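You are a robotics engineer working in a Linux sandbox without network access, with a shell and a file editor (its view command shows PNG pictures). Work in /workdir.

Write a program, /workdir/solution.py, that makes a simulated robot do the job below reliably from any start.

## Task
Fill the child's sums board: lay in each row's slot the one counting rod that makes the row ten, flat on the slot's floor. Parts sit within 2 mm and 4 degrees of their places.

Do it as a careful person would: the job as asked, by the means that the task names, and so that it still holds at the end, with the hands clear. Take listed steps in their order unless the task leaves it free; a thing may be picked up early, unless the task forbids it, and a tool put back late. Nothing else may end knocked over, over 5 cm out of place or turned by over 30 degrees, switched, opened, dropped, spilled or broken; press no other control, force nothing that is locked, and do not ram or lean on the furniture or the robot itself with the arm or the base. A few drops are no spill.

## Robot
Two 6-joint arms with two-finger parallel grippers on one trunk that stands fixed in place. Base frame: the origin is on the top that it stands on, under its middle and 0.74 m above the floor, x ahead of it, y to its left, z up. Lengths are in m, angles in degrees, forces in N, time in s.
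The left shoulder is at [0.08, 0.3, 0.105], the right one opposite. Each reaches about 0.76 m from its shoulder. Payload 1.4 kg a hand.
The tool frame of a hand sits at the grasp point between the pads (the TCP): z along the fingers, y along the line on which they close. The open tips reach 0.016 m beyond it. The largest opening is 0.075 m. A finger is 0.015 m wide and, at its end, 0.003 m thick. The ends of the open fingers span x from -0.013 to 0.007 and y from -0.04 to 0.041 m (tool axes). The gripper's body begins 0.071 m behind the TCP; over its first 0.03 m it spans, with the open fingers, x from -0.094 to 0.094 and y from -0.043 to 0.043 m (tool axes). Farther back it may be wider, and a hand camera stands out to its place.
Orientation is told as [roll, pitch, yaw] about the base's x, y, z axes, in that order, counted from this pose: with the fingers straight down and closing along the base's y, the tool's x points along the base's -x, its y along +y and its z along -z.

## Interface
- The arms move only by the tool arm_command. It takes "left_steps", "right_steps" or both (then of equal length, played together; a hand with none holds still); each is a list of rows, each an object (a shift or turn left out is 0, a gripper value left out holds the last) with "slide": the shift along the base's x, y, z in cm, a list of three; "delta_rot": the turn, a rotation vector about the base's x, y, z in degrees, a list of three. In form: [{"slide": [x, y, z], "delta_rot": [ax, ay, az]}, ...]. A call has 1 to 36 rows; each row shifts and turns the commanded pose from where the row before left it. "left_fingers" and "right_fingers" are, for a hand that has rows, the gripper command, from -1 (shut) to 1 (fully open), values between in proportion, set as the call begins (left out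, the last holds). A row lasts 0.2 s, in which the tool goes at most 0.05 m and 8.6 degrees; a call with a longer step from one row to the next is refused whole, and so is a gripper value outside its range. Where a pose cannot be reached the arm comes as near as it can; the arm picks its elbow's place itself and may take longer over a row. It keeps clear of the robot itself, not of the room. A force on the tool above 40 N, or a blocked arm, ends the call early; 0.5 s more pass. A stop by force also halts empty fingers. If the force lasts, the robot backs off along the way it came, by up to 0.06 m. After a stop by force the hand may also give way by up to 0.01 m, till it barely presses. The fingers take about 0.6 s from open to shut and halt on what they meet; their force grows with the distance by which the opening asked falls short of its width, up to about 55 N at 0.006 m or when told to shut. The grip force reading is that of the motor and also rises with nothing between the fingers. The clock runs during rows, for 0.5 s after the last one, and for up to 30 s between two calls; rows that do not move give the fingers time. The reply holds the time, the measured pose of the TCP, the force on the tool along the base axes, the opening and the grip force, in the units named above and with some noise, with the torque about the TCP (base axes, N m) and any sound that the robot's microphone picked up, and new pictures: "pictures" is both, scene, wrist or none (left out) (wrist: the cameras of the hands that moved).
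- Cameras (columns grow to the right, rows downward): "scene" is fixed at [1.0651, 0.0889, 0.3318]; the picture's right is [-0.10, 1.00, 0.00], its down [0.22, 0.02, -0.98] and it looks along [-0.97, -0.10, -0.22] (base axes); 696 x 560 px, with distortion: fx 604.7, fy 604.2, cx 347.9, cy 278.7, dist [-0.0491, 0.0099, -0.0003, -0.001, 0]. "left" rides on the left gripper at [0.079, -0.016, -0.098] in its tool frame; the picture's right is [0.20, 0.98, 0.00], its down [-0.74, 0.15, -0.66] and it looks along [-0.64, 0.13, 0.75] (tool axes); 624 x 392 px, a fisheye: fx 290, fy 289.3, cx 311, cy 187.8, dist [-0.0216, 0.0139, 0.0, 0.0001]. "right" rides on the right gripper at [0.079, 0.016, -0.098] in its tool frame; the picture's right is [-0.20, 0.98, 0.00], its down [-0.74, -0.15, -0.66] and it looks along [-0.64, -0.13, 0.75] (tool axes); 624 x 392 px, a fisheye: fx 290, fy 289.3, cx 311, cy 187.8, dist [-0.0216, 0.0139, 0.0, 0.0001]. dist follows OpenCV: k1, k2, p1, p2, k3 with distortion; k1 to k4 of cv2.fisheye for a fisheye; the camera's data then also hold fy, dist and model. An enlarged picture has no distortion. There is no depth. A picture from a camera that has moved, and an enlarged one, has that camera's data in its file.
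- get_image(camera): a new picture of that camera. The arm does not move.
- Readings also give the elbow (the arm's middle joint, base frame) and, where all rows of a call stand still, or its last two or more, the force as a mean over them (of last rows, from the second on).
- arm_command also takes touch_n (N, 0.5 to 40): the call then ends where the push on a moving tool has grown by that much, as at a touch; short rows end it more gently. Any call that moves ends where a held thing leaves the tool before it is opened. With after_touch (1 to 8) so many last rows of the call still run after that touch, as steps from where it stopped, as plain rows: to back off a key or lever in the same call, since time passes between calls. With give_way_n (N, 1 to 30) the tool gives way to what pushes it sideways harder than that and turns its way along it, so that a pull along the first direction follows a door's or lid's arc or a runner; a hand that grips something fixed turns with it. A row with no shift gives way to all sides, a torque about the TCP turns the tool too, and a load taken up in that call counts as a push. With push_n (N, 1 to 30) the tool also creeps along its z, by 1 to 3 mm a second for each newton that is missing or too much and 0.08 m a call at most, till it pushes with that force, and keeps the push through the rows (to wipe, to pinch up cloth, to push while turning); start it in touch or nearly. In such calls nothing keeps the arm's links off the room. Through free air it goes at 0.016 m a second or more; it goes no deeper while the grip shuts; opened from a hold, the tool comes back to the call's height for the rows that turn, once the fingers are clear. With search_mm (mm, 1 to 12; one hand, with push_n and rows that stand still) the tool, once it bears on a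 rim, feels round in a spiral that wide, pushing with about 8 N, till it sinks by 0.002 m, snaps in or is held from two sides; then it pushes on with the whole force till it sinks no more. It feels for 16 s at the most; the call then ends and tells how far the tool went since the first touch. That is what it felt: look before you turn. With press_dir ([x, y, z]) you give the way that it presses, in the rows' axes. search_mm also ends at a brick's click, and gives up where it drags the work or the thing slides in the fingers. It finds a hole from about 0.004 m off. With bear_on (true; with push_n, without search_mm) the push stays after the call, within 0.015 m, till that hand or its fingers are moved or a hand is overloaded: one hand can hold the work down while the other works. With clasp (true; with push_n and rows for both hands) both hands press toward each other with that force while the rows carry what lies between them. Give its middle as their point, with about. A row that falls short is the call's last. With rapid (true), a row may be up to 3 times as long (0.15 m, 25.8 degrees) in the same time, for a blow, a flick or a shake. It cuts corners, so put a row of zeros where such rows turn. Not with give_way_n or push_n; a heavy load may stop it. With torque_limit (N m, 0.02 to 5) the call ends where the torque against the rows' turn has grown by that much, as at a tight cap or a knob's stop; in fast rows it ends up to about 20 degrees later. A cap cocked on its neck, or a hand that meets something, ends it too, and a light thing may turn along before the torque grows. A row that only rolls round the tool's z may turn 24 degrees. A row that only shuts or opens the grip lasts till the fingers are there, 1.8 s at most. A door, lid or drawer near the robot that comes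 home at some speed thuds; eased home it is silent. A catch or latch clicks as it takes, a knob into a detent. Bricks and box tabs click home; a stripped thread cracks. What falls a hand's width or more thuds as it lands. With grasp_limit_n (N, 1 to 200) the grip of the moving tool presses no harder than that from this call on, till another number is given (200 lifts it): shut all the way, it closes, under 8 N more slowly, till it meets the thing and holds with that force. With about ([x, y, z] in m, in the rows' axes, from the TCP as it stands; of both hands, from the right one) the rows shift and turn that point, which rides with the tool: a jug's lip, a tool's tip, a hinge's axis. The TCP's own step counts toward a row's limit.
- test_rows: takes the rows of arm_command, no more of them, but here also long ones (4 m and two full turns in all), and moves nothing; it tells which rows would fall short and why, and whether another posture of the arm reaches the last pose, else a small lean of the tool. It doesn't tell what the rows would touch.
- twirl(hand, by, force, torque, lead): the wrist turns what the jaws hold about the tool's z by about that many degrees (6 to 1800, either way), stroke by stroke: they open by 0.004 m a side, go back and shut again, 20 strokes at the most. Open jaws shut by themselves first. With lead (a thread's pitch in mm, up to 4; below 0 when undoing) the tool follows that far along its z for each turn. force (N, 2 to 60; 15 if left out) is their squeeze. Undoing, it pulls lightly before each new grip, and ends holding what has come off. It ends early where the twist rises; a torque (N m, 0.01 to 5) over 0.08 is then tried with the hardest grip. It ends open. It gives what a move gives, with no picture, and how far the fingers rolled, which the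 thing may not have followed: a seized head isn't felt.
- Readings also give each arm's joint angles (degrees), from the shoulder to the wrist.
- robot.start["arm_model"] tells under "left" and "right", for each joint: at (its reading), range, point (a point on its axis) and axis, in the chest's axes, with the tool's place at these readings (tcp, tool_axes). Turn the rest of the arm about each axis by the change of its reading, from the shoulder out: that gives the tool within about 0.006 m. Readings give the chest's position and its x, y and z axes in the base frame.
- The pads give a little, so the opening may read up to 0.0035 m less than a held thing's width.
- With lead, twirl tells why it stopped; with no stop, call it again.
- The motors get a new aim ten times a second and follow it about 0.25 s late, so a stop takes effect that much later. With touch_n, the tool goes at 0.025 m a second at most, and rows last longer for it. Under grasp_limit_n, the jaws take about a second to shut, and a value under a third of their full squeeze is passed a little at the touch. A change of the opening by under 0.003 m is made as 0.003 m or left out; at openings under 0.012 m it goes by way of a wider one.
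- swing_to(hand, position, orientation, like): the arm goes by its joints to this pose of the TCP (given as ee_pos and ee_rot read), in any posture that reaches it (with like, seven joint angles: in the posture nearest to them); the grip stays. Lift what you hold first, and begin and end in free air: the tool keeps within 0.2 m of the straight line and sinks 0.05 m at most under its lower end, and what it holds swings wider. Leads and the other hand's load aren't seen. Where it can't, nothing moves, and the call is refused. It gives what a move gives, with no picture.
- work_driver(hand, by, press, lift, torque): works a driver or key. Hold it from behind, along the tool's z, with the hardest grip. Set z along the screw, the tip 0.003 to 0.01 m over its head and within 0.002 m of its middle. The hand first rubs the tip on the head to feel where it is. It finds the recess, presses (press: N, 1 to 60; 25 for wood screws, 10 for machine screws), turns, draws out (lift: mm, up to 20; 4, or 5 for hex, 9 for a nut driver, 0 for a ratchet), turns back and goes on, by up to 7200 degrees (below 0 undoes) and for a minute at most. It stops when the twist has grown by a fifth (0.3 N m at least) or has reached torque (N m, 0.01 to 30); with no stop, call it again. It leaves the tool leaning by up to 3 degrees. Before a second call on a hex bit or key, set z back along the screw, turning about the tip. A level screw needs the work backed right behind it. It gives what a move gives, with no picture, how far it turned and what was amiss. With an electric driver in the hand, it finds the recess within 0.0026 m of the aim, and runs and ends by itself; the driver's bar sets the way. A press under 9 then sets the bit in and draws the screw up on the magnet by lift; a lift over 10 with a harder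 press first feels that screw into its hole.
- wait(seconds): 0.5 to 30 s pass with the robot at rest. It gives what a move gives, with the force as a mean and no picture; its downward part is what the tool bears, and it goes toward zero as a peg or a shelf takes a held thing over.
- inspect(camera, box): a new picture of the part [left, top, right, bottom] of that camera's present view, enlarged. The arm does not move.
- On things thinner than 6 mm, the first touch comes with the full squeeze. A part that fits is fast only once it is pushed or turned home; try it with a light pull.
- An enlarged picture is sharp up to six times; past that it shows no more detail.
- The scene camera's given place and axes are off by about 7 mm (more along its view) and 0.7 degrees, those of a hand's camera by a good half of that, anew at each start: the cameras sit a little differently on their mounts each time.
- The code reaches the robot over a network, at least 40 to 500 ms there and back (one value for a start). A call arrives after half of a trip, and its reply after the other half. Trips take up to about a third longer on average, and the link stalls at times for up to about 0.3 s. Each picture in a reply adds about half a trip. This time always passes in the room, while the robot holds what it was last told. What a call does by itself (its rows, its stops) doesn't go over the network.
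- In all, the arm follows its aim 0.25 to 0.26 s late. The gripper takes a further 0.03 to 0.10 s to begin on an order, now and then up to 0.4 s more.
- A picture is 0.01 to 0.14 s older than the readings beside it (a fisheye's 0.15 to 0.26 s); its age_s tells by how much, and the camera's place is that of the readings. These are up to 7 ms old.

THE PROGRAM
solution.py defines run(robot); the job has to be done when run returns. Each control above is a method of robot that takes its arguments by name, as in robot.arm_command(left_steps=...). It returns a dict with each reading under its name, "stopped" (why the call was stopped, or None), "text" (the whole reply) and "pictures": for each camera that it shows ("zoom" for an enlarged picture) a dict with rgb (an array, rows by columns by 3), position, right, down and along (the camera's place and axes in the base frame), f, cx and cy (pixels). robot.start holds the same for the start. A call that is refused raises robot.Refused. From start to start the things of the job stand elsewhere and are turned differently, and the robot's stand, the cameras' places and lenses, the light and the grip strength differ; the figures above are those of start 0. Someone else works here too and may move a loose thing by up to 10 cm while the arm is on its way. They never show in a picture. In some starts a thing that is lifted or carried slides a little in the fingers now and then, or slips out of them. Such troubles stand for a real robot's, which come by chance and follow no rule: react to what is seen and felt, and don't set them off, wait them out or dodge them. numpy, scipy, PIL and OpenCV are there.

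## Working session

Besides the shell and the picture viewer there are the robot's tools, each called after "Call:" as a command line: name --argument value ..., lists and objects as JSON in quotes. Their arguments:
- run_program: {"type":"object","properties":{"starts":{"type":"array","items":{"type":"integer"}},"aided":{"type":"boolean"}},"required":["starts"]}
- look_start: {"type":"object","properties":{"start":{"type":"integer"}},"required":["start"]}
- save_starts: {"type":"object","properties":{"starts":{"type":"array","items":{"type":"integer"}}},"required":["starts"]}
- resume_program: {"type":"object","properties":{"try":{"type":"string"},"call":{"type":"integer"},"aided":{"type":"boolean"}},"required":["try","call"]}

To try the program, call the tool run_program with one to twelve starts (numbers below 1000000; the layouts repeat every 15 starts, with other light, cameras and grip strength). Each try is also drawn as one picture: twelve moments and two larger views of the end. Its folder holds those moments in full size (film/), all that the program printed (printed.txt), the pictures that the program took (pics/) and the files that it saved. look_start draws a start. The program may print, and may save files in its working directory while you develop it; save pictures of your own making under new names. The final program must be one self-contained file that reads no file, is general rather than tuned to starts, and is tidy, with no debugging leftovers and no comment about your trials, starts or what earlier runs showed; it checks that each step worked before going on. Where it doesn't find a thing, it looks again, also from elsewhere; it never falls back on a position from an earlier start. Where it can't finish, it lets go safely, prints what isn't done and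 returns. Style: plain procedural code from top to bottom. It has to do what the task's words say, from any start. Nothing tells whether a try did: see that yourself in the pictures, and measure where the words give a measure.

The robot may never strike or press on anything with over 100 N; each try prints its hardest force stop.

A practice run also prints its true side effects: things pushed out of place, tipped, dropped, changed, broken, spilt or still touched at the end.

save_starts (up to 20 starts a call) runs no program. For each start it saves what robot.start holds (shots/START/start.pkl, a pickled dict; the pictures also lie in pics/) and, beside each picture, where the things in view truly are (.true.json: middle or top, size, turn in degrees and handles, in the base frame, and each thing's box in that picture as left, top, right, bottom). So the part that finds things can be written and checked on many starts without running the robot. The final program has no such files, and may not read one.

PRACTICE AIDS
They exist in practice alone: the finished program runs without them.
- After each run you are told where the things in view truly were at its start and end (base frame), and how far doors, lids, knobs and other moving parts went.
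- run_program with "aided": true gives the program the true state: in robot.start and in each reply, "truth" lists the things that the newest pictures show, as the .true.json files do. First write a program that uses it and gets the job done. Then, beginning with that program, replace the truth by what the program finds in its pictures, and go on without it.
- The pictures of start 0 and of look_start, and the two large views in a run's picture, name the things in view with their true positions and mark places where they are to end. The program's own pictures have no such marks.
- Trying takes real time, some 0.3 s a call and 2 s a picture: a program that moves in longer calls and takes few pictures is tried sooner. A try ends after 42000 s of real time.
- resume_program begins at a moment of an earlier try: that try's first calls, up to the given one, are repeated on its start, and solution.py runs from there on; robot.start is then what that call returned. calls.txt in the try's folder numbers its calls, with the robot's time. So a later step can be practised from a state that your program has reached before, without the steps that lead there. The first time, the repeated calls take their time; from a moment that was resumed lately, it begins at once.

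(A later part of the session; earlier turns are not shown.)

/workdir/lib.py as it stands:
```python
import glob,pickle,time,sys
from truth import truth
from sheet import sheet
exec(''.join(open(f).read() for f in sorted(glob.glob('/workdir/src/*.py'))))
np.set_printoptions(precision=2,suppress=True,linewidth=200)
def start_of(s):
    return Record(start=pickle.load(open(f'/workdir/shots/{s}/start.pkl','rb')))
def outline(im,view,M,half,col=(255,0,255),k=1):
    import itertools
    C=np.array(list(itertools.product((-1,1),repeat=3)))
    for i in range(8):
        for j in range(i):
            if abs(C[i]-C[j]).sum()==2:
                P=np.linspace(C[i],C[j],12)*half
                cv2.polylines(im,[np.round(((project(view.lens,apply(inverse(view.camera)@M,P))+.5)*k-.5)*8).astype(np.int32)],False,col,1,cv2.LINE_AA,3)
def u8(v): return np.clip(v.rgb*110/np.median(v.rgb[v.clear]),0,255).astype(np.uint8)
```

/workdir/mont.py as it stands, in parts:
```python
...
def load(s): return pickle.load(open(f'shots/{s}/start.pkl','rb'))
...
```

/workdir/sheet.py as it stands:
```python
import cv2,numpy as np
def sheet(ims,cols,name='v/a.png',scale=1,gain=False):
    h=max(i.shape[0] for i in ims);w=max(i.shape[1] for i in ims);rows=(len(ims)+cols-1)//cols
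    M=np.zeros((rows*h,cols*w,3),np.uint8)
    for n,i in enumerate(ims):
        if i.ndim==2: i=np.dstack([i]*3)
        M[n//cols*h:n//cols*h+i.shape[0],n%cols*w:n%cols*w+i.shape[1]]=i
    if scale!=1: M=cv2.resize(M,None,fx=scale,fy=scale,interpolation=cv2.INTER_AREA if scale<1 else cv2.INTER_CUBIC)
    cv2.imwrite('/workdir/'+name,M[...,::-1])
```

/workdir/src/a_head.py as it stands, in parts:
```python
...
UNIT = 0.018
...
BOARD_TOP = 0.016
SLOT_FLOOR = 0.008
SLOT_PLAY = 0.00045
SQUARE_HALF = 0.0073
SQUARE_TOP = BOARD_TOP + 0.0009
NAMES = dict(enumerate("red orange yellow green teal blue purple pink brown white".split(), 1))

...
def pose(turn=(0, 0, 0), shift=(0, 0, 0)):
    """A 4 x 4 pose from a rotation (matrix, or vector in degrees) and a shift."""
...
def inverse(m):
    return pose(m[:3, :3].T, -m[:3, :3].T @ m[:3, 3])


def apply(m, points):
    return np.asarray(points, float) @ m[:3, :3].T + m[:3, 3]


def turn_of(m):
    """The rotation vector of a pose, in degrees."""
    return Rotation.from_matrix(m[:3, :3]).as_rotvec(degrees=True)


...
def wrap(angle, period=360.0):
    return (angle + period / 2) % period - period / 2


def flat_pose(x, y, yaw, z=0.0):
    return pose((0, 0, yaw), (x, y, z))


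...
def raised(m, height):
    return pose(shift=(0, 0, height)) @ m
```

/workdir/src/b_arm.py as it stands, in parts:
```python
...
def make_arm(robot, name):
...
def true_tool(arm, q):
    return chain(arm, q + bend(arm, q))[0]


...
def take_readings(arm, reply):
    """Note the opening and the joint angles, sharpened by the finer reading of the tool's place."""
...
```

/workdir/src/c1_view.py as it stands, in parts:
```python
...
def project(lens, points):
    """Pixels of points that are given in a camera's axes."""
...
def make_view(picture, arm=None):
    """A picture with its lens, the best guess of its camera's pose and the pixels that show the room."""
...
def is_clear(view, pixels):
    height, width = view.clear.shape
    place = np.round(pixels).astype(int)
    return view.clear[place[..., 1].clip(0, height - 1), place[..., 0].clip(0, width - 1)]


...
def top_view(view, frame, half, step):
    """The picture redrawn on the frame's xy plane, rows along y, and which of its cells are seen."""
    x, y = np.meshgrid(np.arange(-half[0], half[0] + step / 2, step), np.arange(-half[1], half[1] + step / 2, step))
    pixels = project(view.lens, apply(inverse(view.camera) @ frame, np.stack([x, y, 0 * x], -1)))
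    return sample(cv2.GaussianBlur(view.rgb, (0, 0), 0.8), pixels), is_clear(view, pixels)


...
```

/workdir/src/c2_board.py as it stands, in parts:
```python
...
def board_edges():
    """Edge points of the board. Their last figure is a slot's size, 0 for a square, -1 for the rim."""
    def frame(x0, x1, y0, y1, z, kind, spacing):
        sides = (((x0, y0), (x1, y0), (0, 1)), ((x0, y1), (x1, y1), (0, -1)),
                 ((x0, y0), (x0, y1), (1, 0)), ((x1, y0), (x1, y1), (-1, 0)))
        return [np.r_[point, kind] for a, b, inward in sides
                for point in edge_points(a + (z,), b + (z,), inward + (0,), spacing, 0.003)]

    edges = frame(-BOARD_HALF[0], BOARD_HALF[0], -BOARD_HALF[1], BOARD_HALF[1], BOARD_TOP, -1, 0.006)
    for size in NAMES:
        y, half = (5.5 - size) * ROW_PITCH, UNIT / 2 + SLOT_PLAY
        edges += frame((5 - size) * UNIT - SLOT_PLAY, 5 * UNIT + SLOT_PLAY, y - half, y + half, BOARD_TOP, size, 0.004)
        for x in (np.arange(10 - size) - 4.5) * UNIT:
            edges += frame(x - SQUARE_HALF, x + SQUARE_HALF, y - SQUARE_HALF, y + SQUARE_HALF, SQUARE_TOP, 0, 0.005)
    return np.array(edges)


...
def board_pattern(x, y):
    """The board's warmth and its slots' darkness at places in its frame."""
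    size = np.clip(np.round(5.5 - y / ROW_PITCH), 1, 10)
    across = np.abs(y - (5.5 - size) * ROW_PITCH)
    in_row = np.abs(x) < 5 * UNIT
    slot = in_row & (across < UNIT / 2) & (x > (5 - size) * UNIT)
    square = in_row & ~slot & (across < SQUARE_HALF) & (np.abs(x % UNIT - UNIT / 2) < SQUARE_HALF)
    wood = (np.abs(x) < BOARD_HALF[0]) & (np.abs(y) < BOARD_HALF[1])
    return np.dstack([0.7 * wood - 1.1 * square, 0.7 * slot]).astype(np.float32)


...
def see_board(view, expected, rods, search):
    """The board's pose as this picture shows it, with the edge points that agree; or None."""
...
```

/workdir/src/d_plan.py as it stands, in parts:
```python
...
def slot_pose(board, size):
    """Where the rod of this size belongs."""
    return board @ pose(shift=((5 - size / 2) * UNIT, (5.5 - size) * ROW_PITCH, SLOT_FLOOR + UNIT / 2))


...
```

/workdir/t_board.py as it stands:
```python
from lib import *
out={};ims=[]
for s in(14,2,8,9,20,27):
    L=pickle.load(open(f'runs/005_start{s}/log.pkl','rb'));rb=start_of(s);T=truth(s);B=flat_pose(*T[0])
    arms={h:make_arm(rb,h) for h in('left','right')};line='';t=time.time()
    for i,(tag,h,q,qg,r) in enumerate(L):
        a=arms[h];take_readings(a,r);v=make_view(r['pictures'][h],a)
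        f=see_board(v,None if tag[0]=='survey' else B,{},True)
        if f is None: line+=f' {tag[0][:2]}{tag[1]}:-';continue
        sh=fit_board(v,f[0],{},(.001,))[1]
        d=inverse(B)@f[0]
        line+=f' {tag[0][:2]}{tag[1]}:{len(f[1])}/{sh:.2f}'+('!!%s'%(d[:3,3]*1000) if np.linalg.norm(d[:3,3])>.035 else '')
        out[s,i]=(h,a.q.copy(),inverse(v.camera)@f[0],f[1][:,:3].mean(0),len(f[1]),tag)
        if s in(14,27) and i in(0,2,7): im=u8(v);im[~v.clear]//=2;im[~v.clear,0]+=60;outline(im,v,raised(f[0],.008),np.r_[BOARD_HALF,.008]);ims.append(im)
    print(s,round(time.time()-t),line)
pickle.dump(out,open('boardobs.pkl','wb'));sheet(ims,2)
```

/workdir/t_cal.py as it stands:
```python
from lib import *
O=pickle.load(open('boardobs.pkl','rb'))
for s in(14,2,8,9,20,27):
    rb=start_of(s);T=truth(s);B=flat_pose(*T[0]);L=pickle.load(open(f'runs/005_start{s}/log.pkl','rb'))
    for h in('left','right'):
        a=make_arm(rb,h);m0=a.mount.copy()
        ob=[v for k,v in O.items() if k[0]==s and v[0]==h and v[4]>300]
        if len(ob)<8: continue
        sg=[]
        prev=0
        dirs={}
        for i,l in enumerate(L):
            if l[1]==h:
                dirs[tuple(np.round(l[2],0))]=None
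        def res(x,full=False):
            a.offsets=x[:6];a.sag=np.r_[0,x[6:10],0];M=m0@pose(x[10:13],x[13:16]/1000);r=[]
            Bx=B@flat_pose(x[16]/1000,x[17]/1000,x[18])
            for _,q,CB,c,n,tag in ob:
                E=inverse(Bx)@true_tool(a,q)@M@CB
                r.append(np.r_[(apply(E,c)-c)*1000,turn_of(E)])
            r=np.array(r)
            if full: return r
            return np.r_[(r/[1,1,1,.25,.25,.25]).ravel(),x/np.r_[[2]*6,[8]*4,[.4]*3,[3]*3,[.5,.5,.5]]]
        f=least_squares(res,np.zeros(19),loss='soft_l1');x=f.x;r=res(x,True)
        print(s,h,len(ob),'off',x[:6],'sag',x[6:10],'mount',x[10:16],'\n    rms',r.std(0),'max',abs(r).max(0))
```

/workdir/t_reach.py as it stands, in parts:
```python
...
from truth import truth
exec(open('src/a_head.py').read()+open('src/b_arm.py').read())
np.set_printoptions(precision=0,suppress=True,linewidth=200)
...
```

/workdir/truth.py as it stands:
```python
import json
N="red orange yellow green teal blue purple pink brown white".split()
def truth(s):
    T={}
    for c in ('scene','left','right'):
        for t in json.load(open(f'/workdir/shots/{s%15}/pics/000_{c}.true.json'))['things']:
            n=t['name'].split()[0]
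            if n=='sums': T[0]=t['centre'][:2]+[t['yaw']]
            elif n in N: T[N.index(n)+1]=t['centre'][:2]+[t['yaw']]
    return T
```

```bash
cd /workdir && cat > t_top.py <<'E'
from lib import *
ims=[]
for s,i in((27,13),(9,13)):
    L=pickle.load(open(f'runs/005_start{s}/log.pkl','rb'));rb=start_of(s);B=flat_pose(*truth(s)[0])
    for i in (1,4):
        tag,h,q,qg,r=L[i];a=make_arm(rb,h);take_readings(a,r);v=make_view(r['pictures'][h],a)
        f=see_board(v,None,{},True)
        if f is None: continue
        v.rgb=u8(v).astype(np.float32)
        rgb,seen=top_view(v,raised(f[0],BOARD_TOP),(.15,.18),.0005)
        im=np.clip(rgb,0,255).astype(np.uint8).copy()
        for x in(-.124,.124,-.09,.09): im[::6,int((x+.15)/.0005)]=(255,0,255)
        for y in(-.16,.16): im[int((y+.18)/.0005),::6]=(255,0,255)
        ims.append(im[::-1])
sheet(ims[:3],3)
E
python t_top.py; cat shots/0/pics/000_scene.true.json | head -50
```

```text
{"time_s": 0.0, "things": [{"name": "sums board", "centre": [0.262, 0.022, 0.008], "size": [0.248, 0.32, 0.016], "yaw": 88.0, "tilt": 0, "foot_top_z": [0.0, 0.016], "box": [238, 341, 455, 451]}, {"name": "red counting rod", "centre": [0.322, -0.133, 0.009], "size": [0.018, 0.018, 0.018], "yaw": 102.0, "tilt": 0, "foot_top_z": [0.0, 0.018], "box": [233, 389, 248, 407]}, {"name": "orange counting rod", "centre": [0.35, 0.211, 0.009], "size": [0.036, 0.018, 0.018], "yaw": 86.0, "tilt": 0, "foot_top_z": [0.0, 0.018], "box": [493, 407, 525, 428]}, {"name": "yellow counting rod", "centre": [0.048, 0.139, 0.009], "size": [0.054, 0.018, 0.018], "yaw": 58.0, "tilt": 0, "foot_top_z": [0.0, 0.018], "box": [423, 332, 457, 349]}, {"name": "green counting rod", "centre": [0.387, -0.234, 0.009], "size": [0.072, 0.018, 0.018], "yaw": 115.0, "tilt": 0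, "foot_top_z": [0.0, 0.018], "box": [115, 401, 178, 429]}, {"name": "teal counting rod", "centre": [0.132, -0.178, 0.009], "size": [0.09, 0.018, 0.018], "yaw": 102.0, "tilt": 0, "foot_top_z": [0.0, 0.018], "box": [217, 343, 274, 358]}, {"name": "blue counting rod", "centre": [0.272, 0.218, 0.009], "size": [0.108, 0.018, 0.018], "yaw": 85.0, "tilt": 0, "foot_top_z": [0.0, 0.018], "box": [465, 382, 548, 405]}, {"name": "purple counting rod", "centre": [0.196, -0.192, 0.009], "size": [0.126, 0.018, 0.018], "yaw": 84.0, "tilt": 0, "foot_top_z": [0.0, 0.018], "box": [185, 353, 267, 374]}, {"name": "pink counting rod", "centre": [0.428, 0.248, 0.009], "size": [0.144, 0.018, 0.018], "yaw": 97.0, "tilt": 0, "foot_top_z": [0.0, 0.018], "box": [486, 437, 622, 462]}, {"name": "brown counting rod", "centre": [0.215, 0.304, 0.009], "size": [0.162, 0.018, 0.018], "yaw": 98.0, "tilt": 0, "foot_top_z": [0.0, 0.018], "box": [503, 370, 619, 388]}, {"name": "white counting rod", "centre": [0.311, -0.251, 0.009], "size": [0.18, 0.018, 0.018], "yaw": 97.0, "tilt": 0, "foot_top_z": [0.0, 0.018], "box": [91, 382, 226, 400]}]}
```

View /workdir/v/a.png

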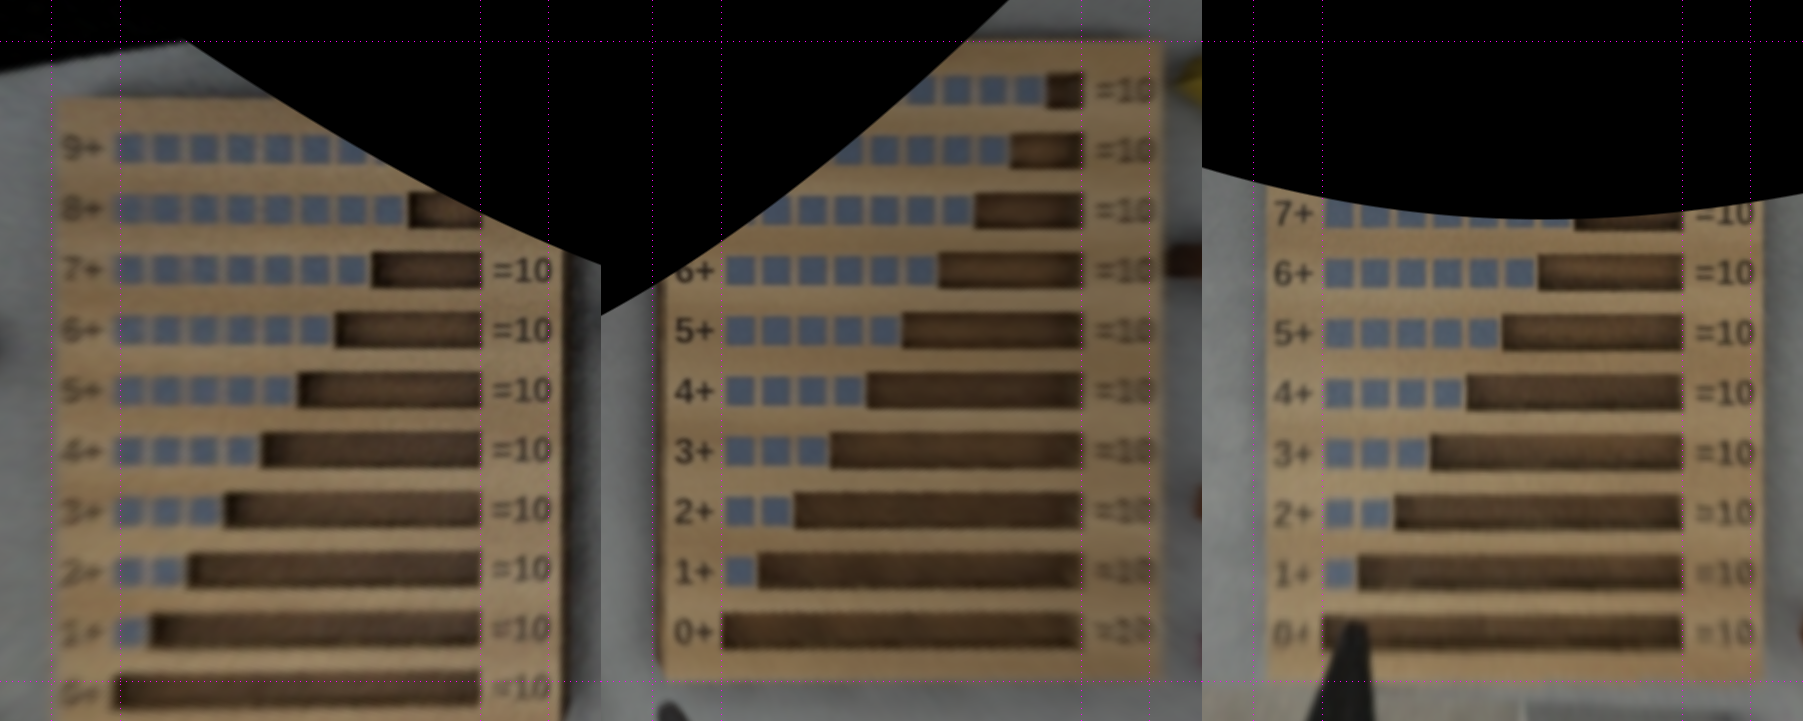

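```bash
cd /workdir && python - <<'E'
import re
p='src/a_head.py';s=open(p).read()
s=s.replace('''SLOT_PLAY = 0.00045
SQUARE_HALF = 0.0073
SQUARE_TOP = BOARD_TOP + 0.0009
''','''SLOT_END = 0.084
SLOT_PLAY = 0.0004
FIRST_SQUARE = -0.0875
SQUARE_HALF = 0.0072
SQUARE_TOP = BOARD_TOP + 0.0006
''')
open(p,'w').write(s)
p='src/c2_board.py';s=open(p).read()
s=s.replace('''        edges += frame((5 - size) * UNIT - SLOT_PLAY, 5 * UNIT + SLOT_PLAY, y - half, y + half, BOARD_TOP, size, 0.004)
        for x in (np.arange(10 - size) - 4.5) * UNIT:''','''        edges += frame(SLOT_END - size * UNIT - SLOT_PLAY, SLOT_END + SLOT_PLAY, y - half, y + half, BOARD_TOP, size, 0.004)
        for x in FIRST_SQUARE + np.arange(10 - size) * UNIT:''')
s=s.replace('''    in_row = np.abs(x) < 5 * UNIT
    slot = in_row & (across < UNIT / 2) & (x > (5 - size) * UNIT)
    square = in_row & ~slot & (across < SQUARE_HALF) & (np.abs(x % UNIT - UNIT / 2) < SQUARE_HALF)''','''    in_row = (x < SLOT_END) & (x > SLOT_END - 10 * UNIT)
    slot = in_row & (across < UNIT / 2) & (x > SLOT_END - size * UNIT)
    square = in_row & ~slot & (across < SQUARE_HALF) & (np.abs(wrap(x - FIRST_SQUARE, UNIT)) < SQUARE_HALF)''')
open(p,'w').write(s)
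p='src/d_plan.py';s=open(p).read()
s=s.replace("((5 - size / 2) * UNIT, (5.5","(SLOT_END - size * UNIT / 2, (5.5")
open(p,'w').write(s)
E
python t_geom.py; python t_board.py; python t_cal.py
```

```text
35 0.09957559641302766 {'slotw': -0.02, 'endL': -0.16, 'endR': -0.03, 'sqhalf': -0.01, 'squ': 0.0, 'sqz': -0.01, 'rimL': -0.11, 'rimR': 0.03, 'rimv': 0.07}
14 9  su0:338/0.89!![ 16.99 -32.75  -4.16] su30:917/0.68 su60:476/0.67 su0:574/0.84 su30:974/0.91 su60:1082/0.91 ro10:- sl10:843/0.81 ro9:79/0.84 sl9:727/0.58 ro8:- sl8:725/0.62 ro7:- sl7:829/0.93 ro6:- sl6:765/0.82 ro5:- sl5:713/0.88 ro4:- sl4:792/0.95 ro3:434/0.75 sl3:639/0.91 ro2:- sl2:621/0.89 ro1:244/0.75 sl1:689/0.98
2 8  su0:903/0.82 su30:995/0.90 su60:833/0.88 su0:- su30:909/0.62 su60:- ro10:- sl10:747/0.68 ro9:- sl9:982/0.86 ro8:443/0.68 sl8:829/0.81 ro7:- sl7:935/0.93 ro6:- sl6:797/0.94 ro5:- sl5:714/0.97 ro4:- sl4:615/0.97 ro3:- sl3:489/0.97 ro2:- sl2:394/0.97 ro1:- sl1:307/0.97
8 8  su0:868/0.84 su30:974/0.90 su60:798/0.81 su0:- su30:929/0.74 su60:- ro10:- sl10:646/0.53 ro9:- sl9:973/0.80 ro8:- sl8:788/0.71 ro7:- sl7:946/0.88 ro6:- sl6:822/0.91 ro5:- sl5:733/0.94 ro4:- sl4:677/0.96 ro3:- sl3:569/0.96 ro2:- sl2:457/0.97 ro1:483/0.67 sl1:340/0.98
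9 8  su0:709/0.86 su30:844/0.90 su60:881/0.93 su0:- su30:936/0.72 su60:- ro10:- sl10:620/0.56 ro9:- sl9:981/0.86 ro8:- sl8:964/0.88 ro7:- sl7:806/0.79 ro6:- sl6:822/0.94 ro5:- sl5:852/0.89 ro4:- sl4:823/0.95 ro3:- sl3:546/0.96 ro2:- sl2:418/0.97 ro1:- sl1:-
20 8  su0:528/0.82 su30:818/0.84 su60:913/0.89 su0:- su30:932/0.72 su60:491/0.63 ro10:- sl10:- ro9:- sl9:809/0.79 ro8:- sl8:818/0.79 ro7:- sl7:836/0.79 ro6:- sl6:831/0.91 ro5:- sl5:766/0.92 ro4:404/0.54 sl4:685/0.94 ro3:- sl3:594/0.96 ro2:- sl2:544/0.97 ro1:- sl1:604/0.90
27 9  su0:383/0.88 su30:858/0.78 su60:716/0.82 su0:349/0.81 su30:921/0.86 su60:934/0.88 ro10:- sl10:837/0.84 ro9:- sl9:762/0.65 ro8:- sl8:777/0.70 ro7:- sl7:801/0.91 ro6:- sl6:787/0.84 ro5:787/0.80 sl5:757/0.93 ro4:- sl4:738/0.95 ro3:663/0.71 sl3:687/0.93 ro2:- sl2:687/0.90 ro1:491/0.66 sl1:621/0.96
14 left 10 off [-1.51 -0.45  0.3   1.9  -1.37 -4.03] sag [ 1.36 -4.02  0.6   0.28] mount [ 0.3  -0.05  0.2  -3.02 -5.02 -3.24] 
    rms [2.89 0.8  0.86 0.23 0.22 0.22] max [9.12 1.79 1.71 0.73 0.47 0.38]
2 left 14 off [ 0.07 -0.72 -0.    0.1   0.82  1.2 ] sag [1.07 1.76 9.22 0.39] mount [-0.38 -0.08 -0.06 -1.63  3.71  4.1 ] 
    rms [1.14 0.59 0.31 0.14 0.18 0.19] max [2.1  1.49 0.61 0.34 0.4  0.37]
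8 left 14 off [ 2.23 -2.2   0.09 -3.56 -0.42 -1.43] sag [3.56 0.75 9.56 0.96] mount [ 0.21 -0.29 -0.1  -0.81  0.76 -1.68] 
    rms [1.35 0.87 0.66 0.14 0.24 0.23] max [2.65 2.37 1.53 0.38 0.42 0.41]
9 left 12 off [ 0.49 -2.29  0.16 -3.91 -0.46 -0.77] sag [3.87 3.07 8.43 0.94] mount [0.32 0.31 0.24 0.66 1.44 6.29] 
    rms [0.73 0.6  0.64 0.14 0.28 0.17] max [1.22 1.69 1.55 0.33 0.8  0.24]
20 left 11 off [-1.03  1.23  0.06  1.45 -0.12  2.23] sag [-2.06 -0.51  5.77 -0.87] mount [ 0.17  0.07 -0.15  3.16  1.46  3.34] 
    rms [1.87 1.18 0.73 0.19 0.15 0.24] max [5.05 2.5  1.98 0.36 0.35 0.62]
27 left 11 off [-0.17  0.39  0.29  1.61  1.35 -2.42] sag [-0.37 -3.8  -0.31 -0.53] mount [ 0.56 -0.19 -0.03 -0.82  0.5   0.46] 
    rms [2.43 1.67 1.48 0.26 0.32 0.23] max [7.6  4.69 4.38 0.98 0.73 0.52]
27 right 8 off [-0.04 -1.03 -0.22 -0.43 -0.07  1.96] sag [ 2.62  1.4   5.01 -0.39] mount [ 0.16 -0.24 -0.27  3.36 -2.89 -0.18] 
    rms [0.63 0.36 0.81 0.08 0.2  0.17] max [1.52 0.57 1.62 0.26 0.46 0.42]
```

```bash
cd /workdir && cat t_res.py; sed -i 's/^        print(s,h,len(ob).*/&\n        for o,rr in zip(ob,r):\n            if abs(rr[:3]).max()>3: print("      ",o[5],o[4],rr)/' t_cal.py && python t_cal.py | grep -v rms
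```

```text
from lib import *
ims=[]
for s,i in((27,7),(20,7),(9,7),(2,21)):
    L=pickle.load(open(f'runs/005_start{s}/log.pkl','rb'));rb=start_of(s);B=flat_pose(*truth(s)[0])
    tag,h,q,qg,r=L[i];a=make_arm(rb,h);take_readings(a,r);v=make_view(r['pictures'][h],a)
    b,pts=see_board(v,B,{},True);im=cv2.resize(u8(v),None,fx=2,fy=2,interpolation=cv2.INTER_CUBIC)
    S={tuple(p) for p in pts}
    for e in BOARD_EDGES:
        p=project(v.lens,apply(inverse(v.camera)@b,e[:3]))
        if is_clear(v,p): cv2.circle(im,tuple(np.round(p*2+.5).astype(int).tolist()),1,(0,255,0) if tuple(e) in S else (255,0,0),-1)
    ims.append(im[:500,300:1000])
sheet(ims,2)
14 left 10 off [-1.51 -0.45  0.3   1.9  -1.37 -4.03] sag [ 1.36 -4.02  0.6   0.28] mount [ 0.3  -0.05  0.2  -3.02 -5.02 -3.24] 
       ('survey', 0) 338 [ 9.12  0.41 -0.09  0.73  0.47 -0.38]
2 left 14 off [ 0.07 -0.72 -0.    0.1   0.82  1.2 ] sag [1.07 1.76 9.22 0.39] mount [-0.38 -0.08 -0.06 -1.63  3.71  4.1 ] 
8 left 14 off [ 2.23 -2.2   0.09 -3.56 -0.42 -1.43] sag [3.56 0.75 9.56 0.96] mount [ 0.21 -0.29 -0.1  -0.81  0.76 -1.68] 
9 left 12 off [ 0.49 -2.29  0.16 -3.91 -0.46 -0.77] sag [3.87 3.07 8.43 0.94] mount [0.32 0.31 0.24 0.66 1.44 6.29] 
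20 left 11 off [-1.03  1.23  0.06  1.45 -0.12  2.23] sag [-2.06 -0.51  5.77 -0.87] mount [ 0.17  0.07 -0.15  3.16  1.46  3.34] 
       ('survey', 0) 528 [ 5.05 -0.33 -1.98 -0.14 -0.28  0.27]
27 left 11 off [-0.17  0.39  0.29  1.61  1.35 -2.42] sag [-0.37 -3.8  -0.31 -0.53] mount [ 0.56 -0.19 -0.03 -0.82  0.5   0.46] 
       ('survey', 0) 383 [ 7.6  -1.01 -4.38  0.12 -0.61  0.25]
       ('survey', 30) 858 [ 3.36 -0.73 -1.75  0.22 -0.13 -0.12]
       ('rod', 5) 787 [0.04 4.69 0.23 0.98 0.73 0.06]
27 right 8 off [-0.04 -1.03 -0.22 -0.43 -0.07  1.96] sag [ 2.62  1.4   5.01 -0.39] mount [ 0.16 -0.24 -0.27  3.36 -2.89 -0.18] 
```

```bash
cd /workdir && cat > t_res.py <<'E'
from lib import *
ims=[]
for s,i in((14,0),(27,0),(20,0),(20,7)):
    L=pickle.load(open(f'runs/005_start{s}/log.pkl','rb'));rb=start_of(s);B=flat_pose(*truth(s)[0])
    tag,h,q,qg,r=L[i];a=make_arm(rb,h);take_readings(a,r);v=make_view(r['pictures'][h],a)
    print(s,i,q,qg,r['pictures'][h].get('age_s'),r['t'])
    f=see_board(v,B,{},True);im=cv2.resize(u8(v),None,fx=1.5,fy=1.5,interpolation=cv2.INTER_CUBIC)
    b,pts=f or (B,[])
    S={tuple(p) for p in pts}
    for e in BOARD_EDGES:
        p=project(v.lens,apply(inverse(v.camera)@b,e[:3]))
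        if is_clear(v,p): cv2.circle(im,tuple(np.round(p*1.5+.25).astype(int).tolist()),1,(0,255,0) if tuple(e) in S else (255,0,0),-1)
    ims.append(im)
sheet(ims,2)
E
python t_res.py
```

```text
14 0 [ -0.3  -10.71  95.46  85.27  90.    -0.2 ] [  0. -10.  95.  85.  90.   0.] 0.234 2.1
27 0 [ -0.21 -10.3   94.98  85.49  90.01  -0.2 ] [  0. -10.  95.  85.  90.   0.] 0.206 2.2
20 0 [ -0.21 -10.21  95.    85.31  90.11  -0.2 ] [  0. -10.  95.  85.  90.   0.] 0.188 2.2
20 7 [ 24.35  21.05  91.73  57.89  68.12 -64.9 ] [ 24.34  20.52  92.08  57.39  68.07 -64.71] 0.174 33.5
```

View /workdir/v/a.png

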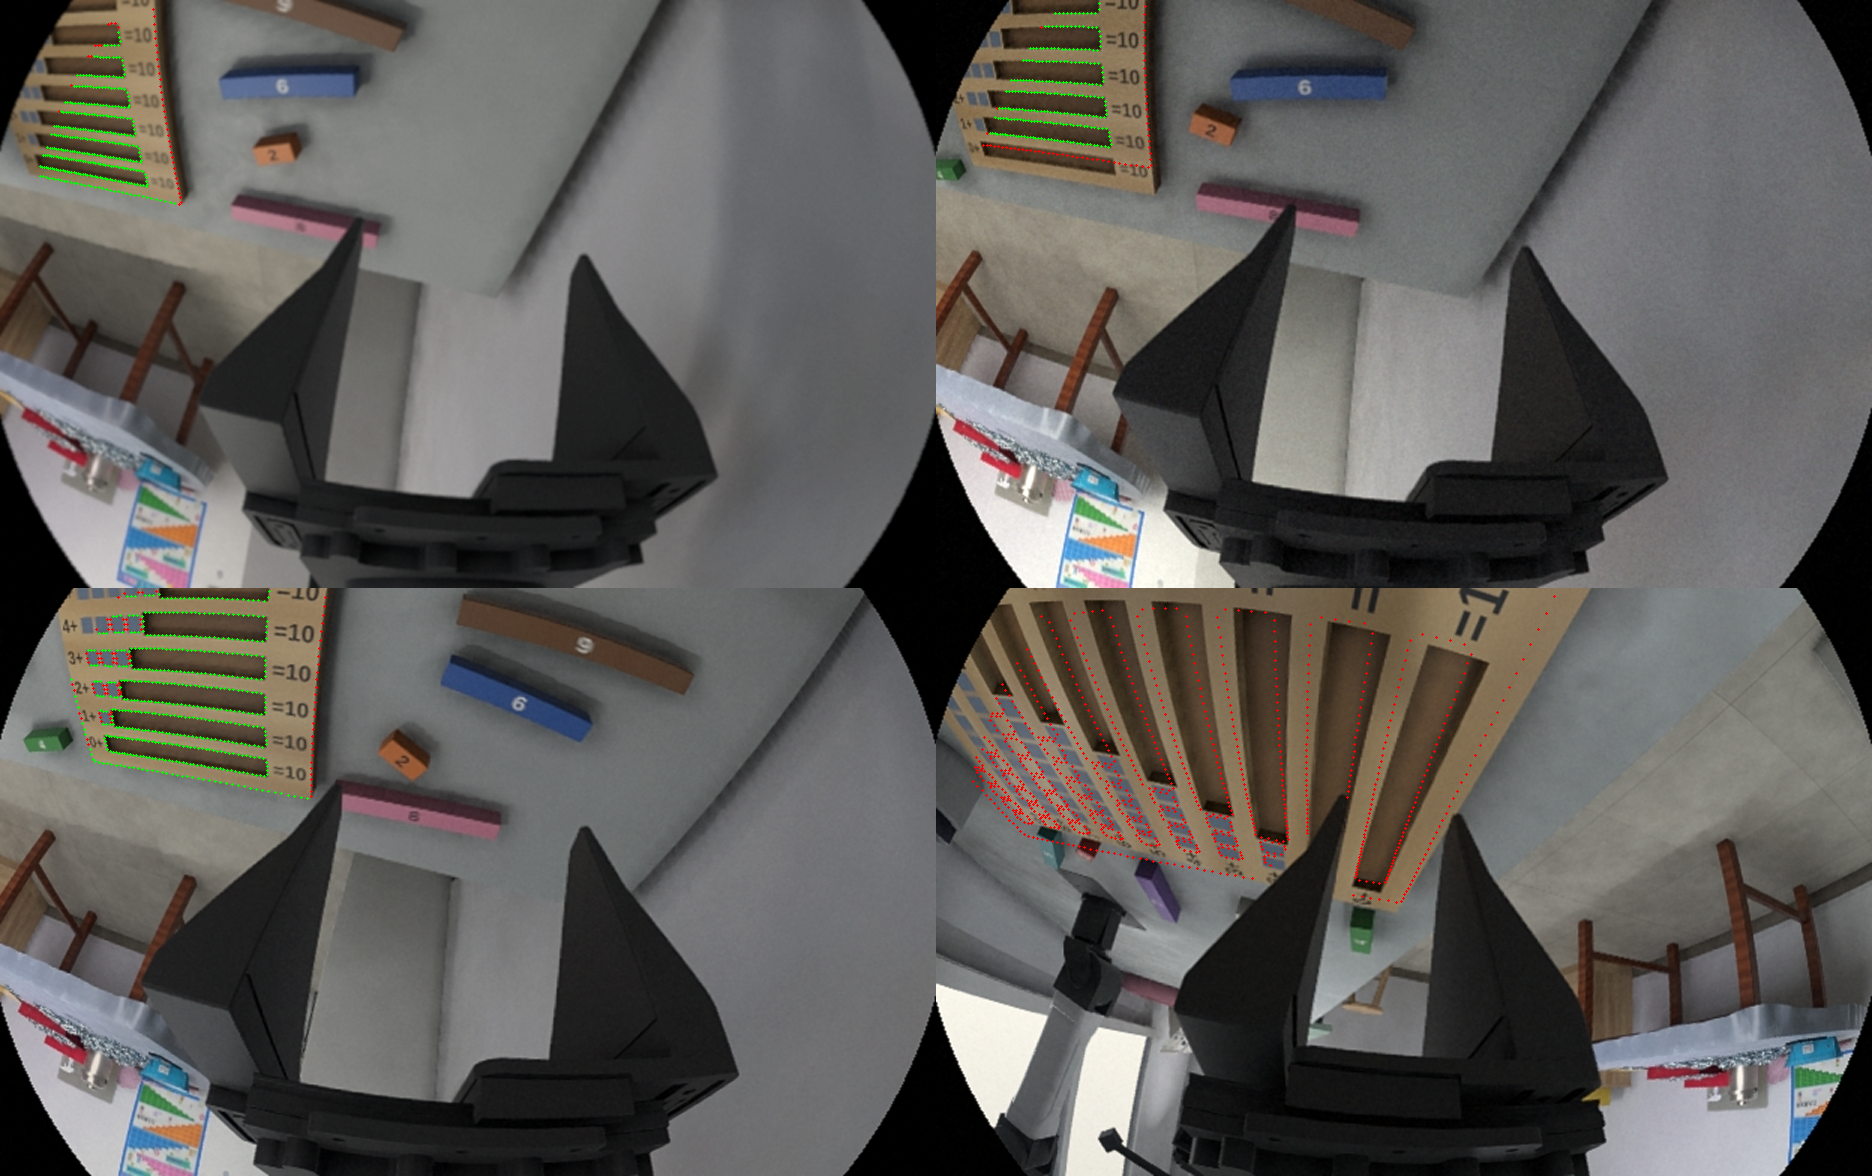

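```bash
cd /workdir
cat > t_back.py <<'E'
from lib import *
O=pickle.load(open('boardobs.pkl','rb'))
for s in(14,2,8,9,20,27):
    rb=start_of(s);T=truth(s);B=flat_pose(*T[0]);L=pickle.load(open(f'runs/005_start{s}/log.pkl','rb'))
    for h in('left','right'):
        a=make_arm(rb,h);m0=a.mount.copy()
        prev=a.q.copy();D={};n=0
        for i,l in enumerate(L):
            if l[1]==h:
                if n==3 or (n>3 and L[i-1][1]!=h): prev=np.array([0,-10,95,85,90,0.])
                D[i]=np.clip((l[2]-prev)/.4,-1,1);prev=l[2];n+=1
        ob=[v+(D[k[1]],) for k,v in O.items() if k[0]==s and v[0]==h and v[4]>300 and v[5]!=('survey',0) and v[5][0]!='rod']
        if len(ob)<7: continue
        def res(x,full=False):
            a.offsets=x[:6];a.sag=np.r_[0,x[6:10],0];M=m0@pose(x[10:13],x[13:16]/1000);r=[]
            Bx=B@flat_pose(x[16]/1000,x[17]/1000,x[18])
            for _,q,CB,c,n,tag,d in ob:
                E=inverse(Bx)@true_tool(a,q-d*x[19:25])@M@CB
                r.append(np.r_[(apply(E,c)-c)*1000,turn_of(E)])
            r=np.array(r)
            if full: return r
            return np.r_[(r/[.5,.5,.5,.1,.1,.1]).ravel(),x/np.r_[[2]*6,[8]*4,[.4]*3,[3]*3,[.5,.5,.5],[.3]*6]]
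        f=least_squares(res,np.zeros(25),loss='soft_l1');x=f.x;r=res(x,True)
        print(s,h,len(ob),'off',x[:6],'sag',x[6:10],'back',x[19:],'\n    rms',r.std(0),'max',abs(r).max(0))
E
python t_back.py
cat > t_fing.py <<'E'
from lib import *
ims=[]
for h in('left','right'):
    acc=[]
    for s in(0,5):
        rb=start_of(s);p=rb.start['pictures'][h];a=make_arm(rb,h);v=make_view(p,a);v.clear[:]=True
        im=cv2.resize(np.clip(v.rgb*1.6,0,255).astype(np.uint8)[120:280,170:490] if h=='left' else np.clip(v.rgb*1.6,0,255).astype(np.uint8)[120:280,130:450],None,fx=3,fy=3,interpolation=cv2.INTER_CUBIC);ims.append(im)
sheet(ims,2)
E
python t_fing.py
```

```text
14 left 8 off [-0.85  0.52  0.93  1.58 -0.72 -3.95] sag [ 0.15 -6.96  0.53  1.1 ] back [0.22 0.24 0.2  0.14 0.15 0.08] 
    rms [1.13 0.21 0.49 0.1  0.09 0.14] max [2.57 0.36 0.87 0.21 0.14 0.37]
2 left 12 off [ 0.02 -1.06 -0.08  0.26  0.84  1.  ] sag [ 1.99  1.51 11.95  3.46] back [0.24 0.1  0.06 0.08 0.02 0.09] 
    rms [0.36 0.23 0.19 0.08 0.18 0.07] max [0.91 0.61 0.45 0.22 0.38 0.19]
8 left 12 off [ 2.45 -1.05 -0.5  -3.3  -0.45 -1.83] sag [ 1.68 -0.7  16.99 14.95] back [0.22 0.04 0.11 0.15 0.09 0.11] 
    rms [0.41 0.81 0.19 0.07 0.15 0.12] max [1.27 1.95 0.34 0.13 0.35 0.21]
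9 left 11 off [ 0.49 -1.62 -0.84 -3.89 -0.49 -0.92] sag [ 2.93  5.13 14.1  -2.02] back [ 0.11 -0.01 -0.02  0.03  0.05  0.06] 
    rms [0.5  0.61 0.5  0.12 0.26 0.15] max [1.04 1.24 1.12 0.25 0.72 0.3 ]
20 left 10 off [-0.56  1.02  1.11  1.55  0.1   2.27] sag [-2.01 -3.53  6.58  1.97] back [0.26 0.06 0.04 0.09 0.06 0.11] 
    rms [1.09 0.4  0.45 0.12 0.11 0.09] max [3.27 1.05 0.93 0.24 0.31 0.17]
27 left 8 off [ 0.79  1.51  0.79  1.85  1.88 -1.83] sag [-1.76 -9.25 -7.87 -0.71] back [ 0.24  0.07  0.01  0.06 -0.08  0.09] 
    rms [1.33 0.46 0.8  0.12 0.14 0.09] max [3.96 1.04 2.18 0.21 0.35 0.14]
```

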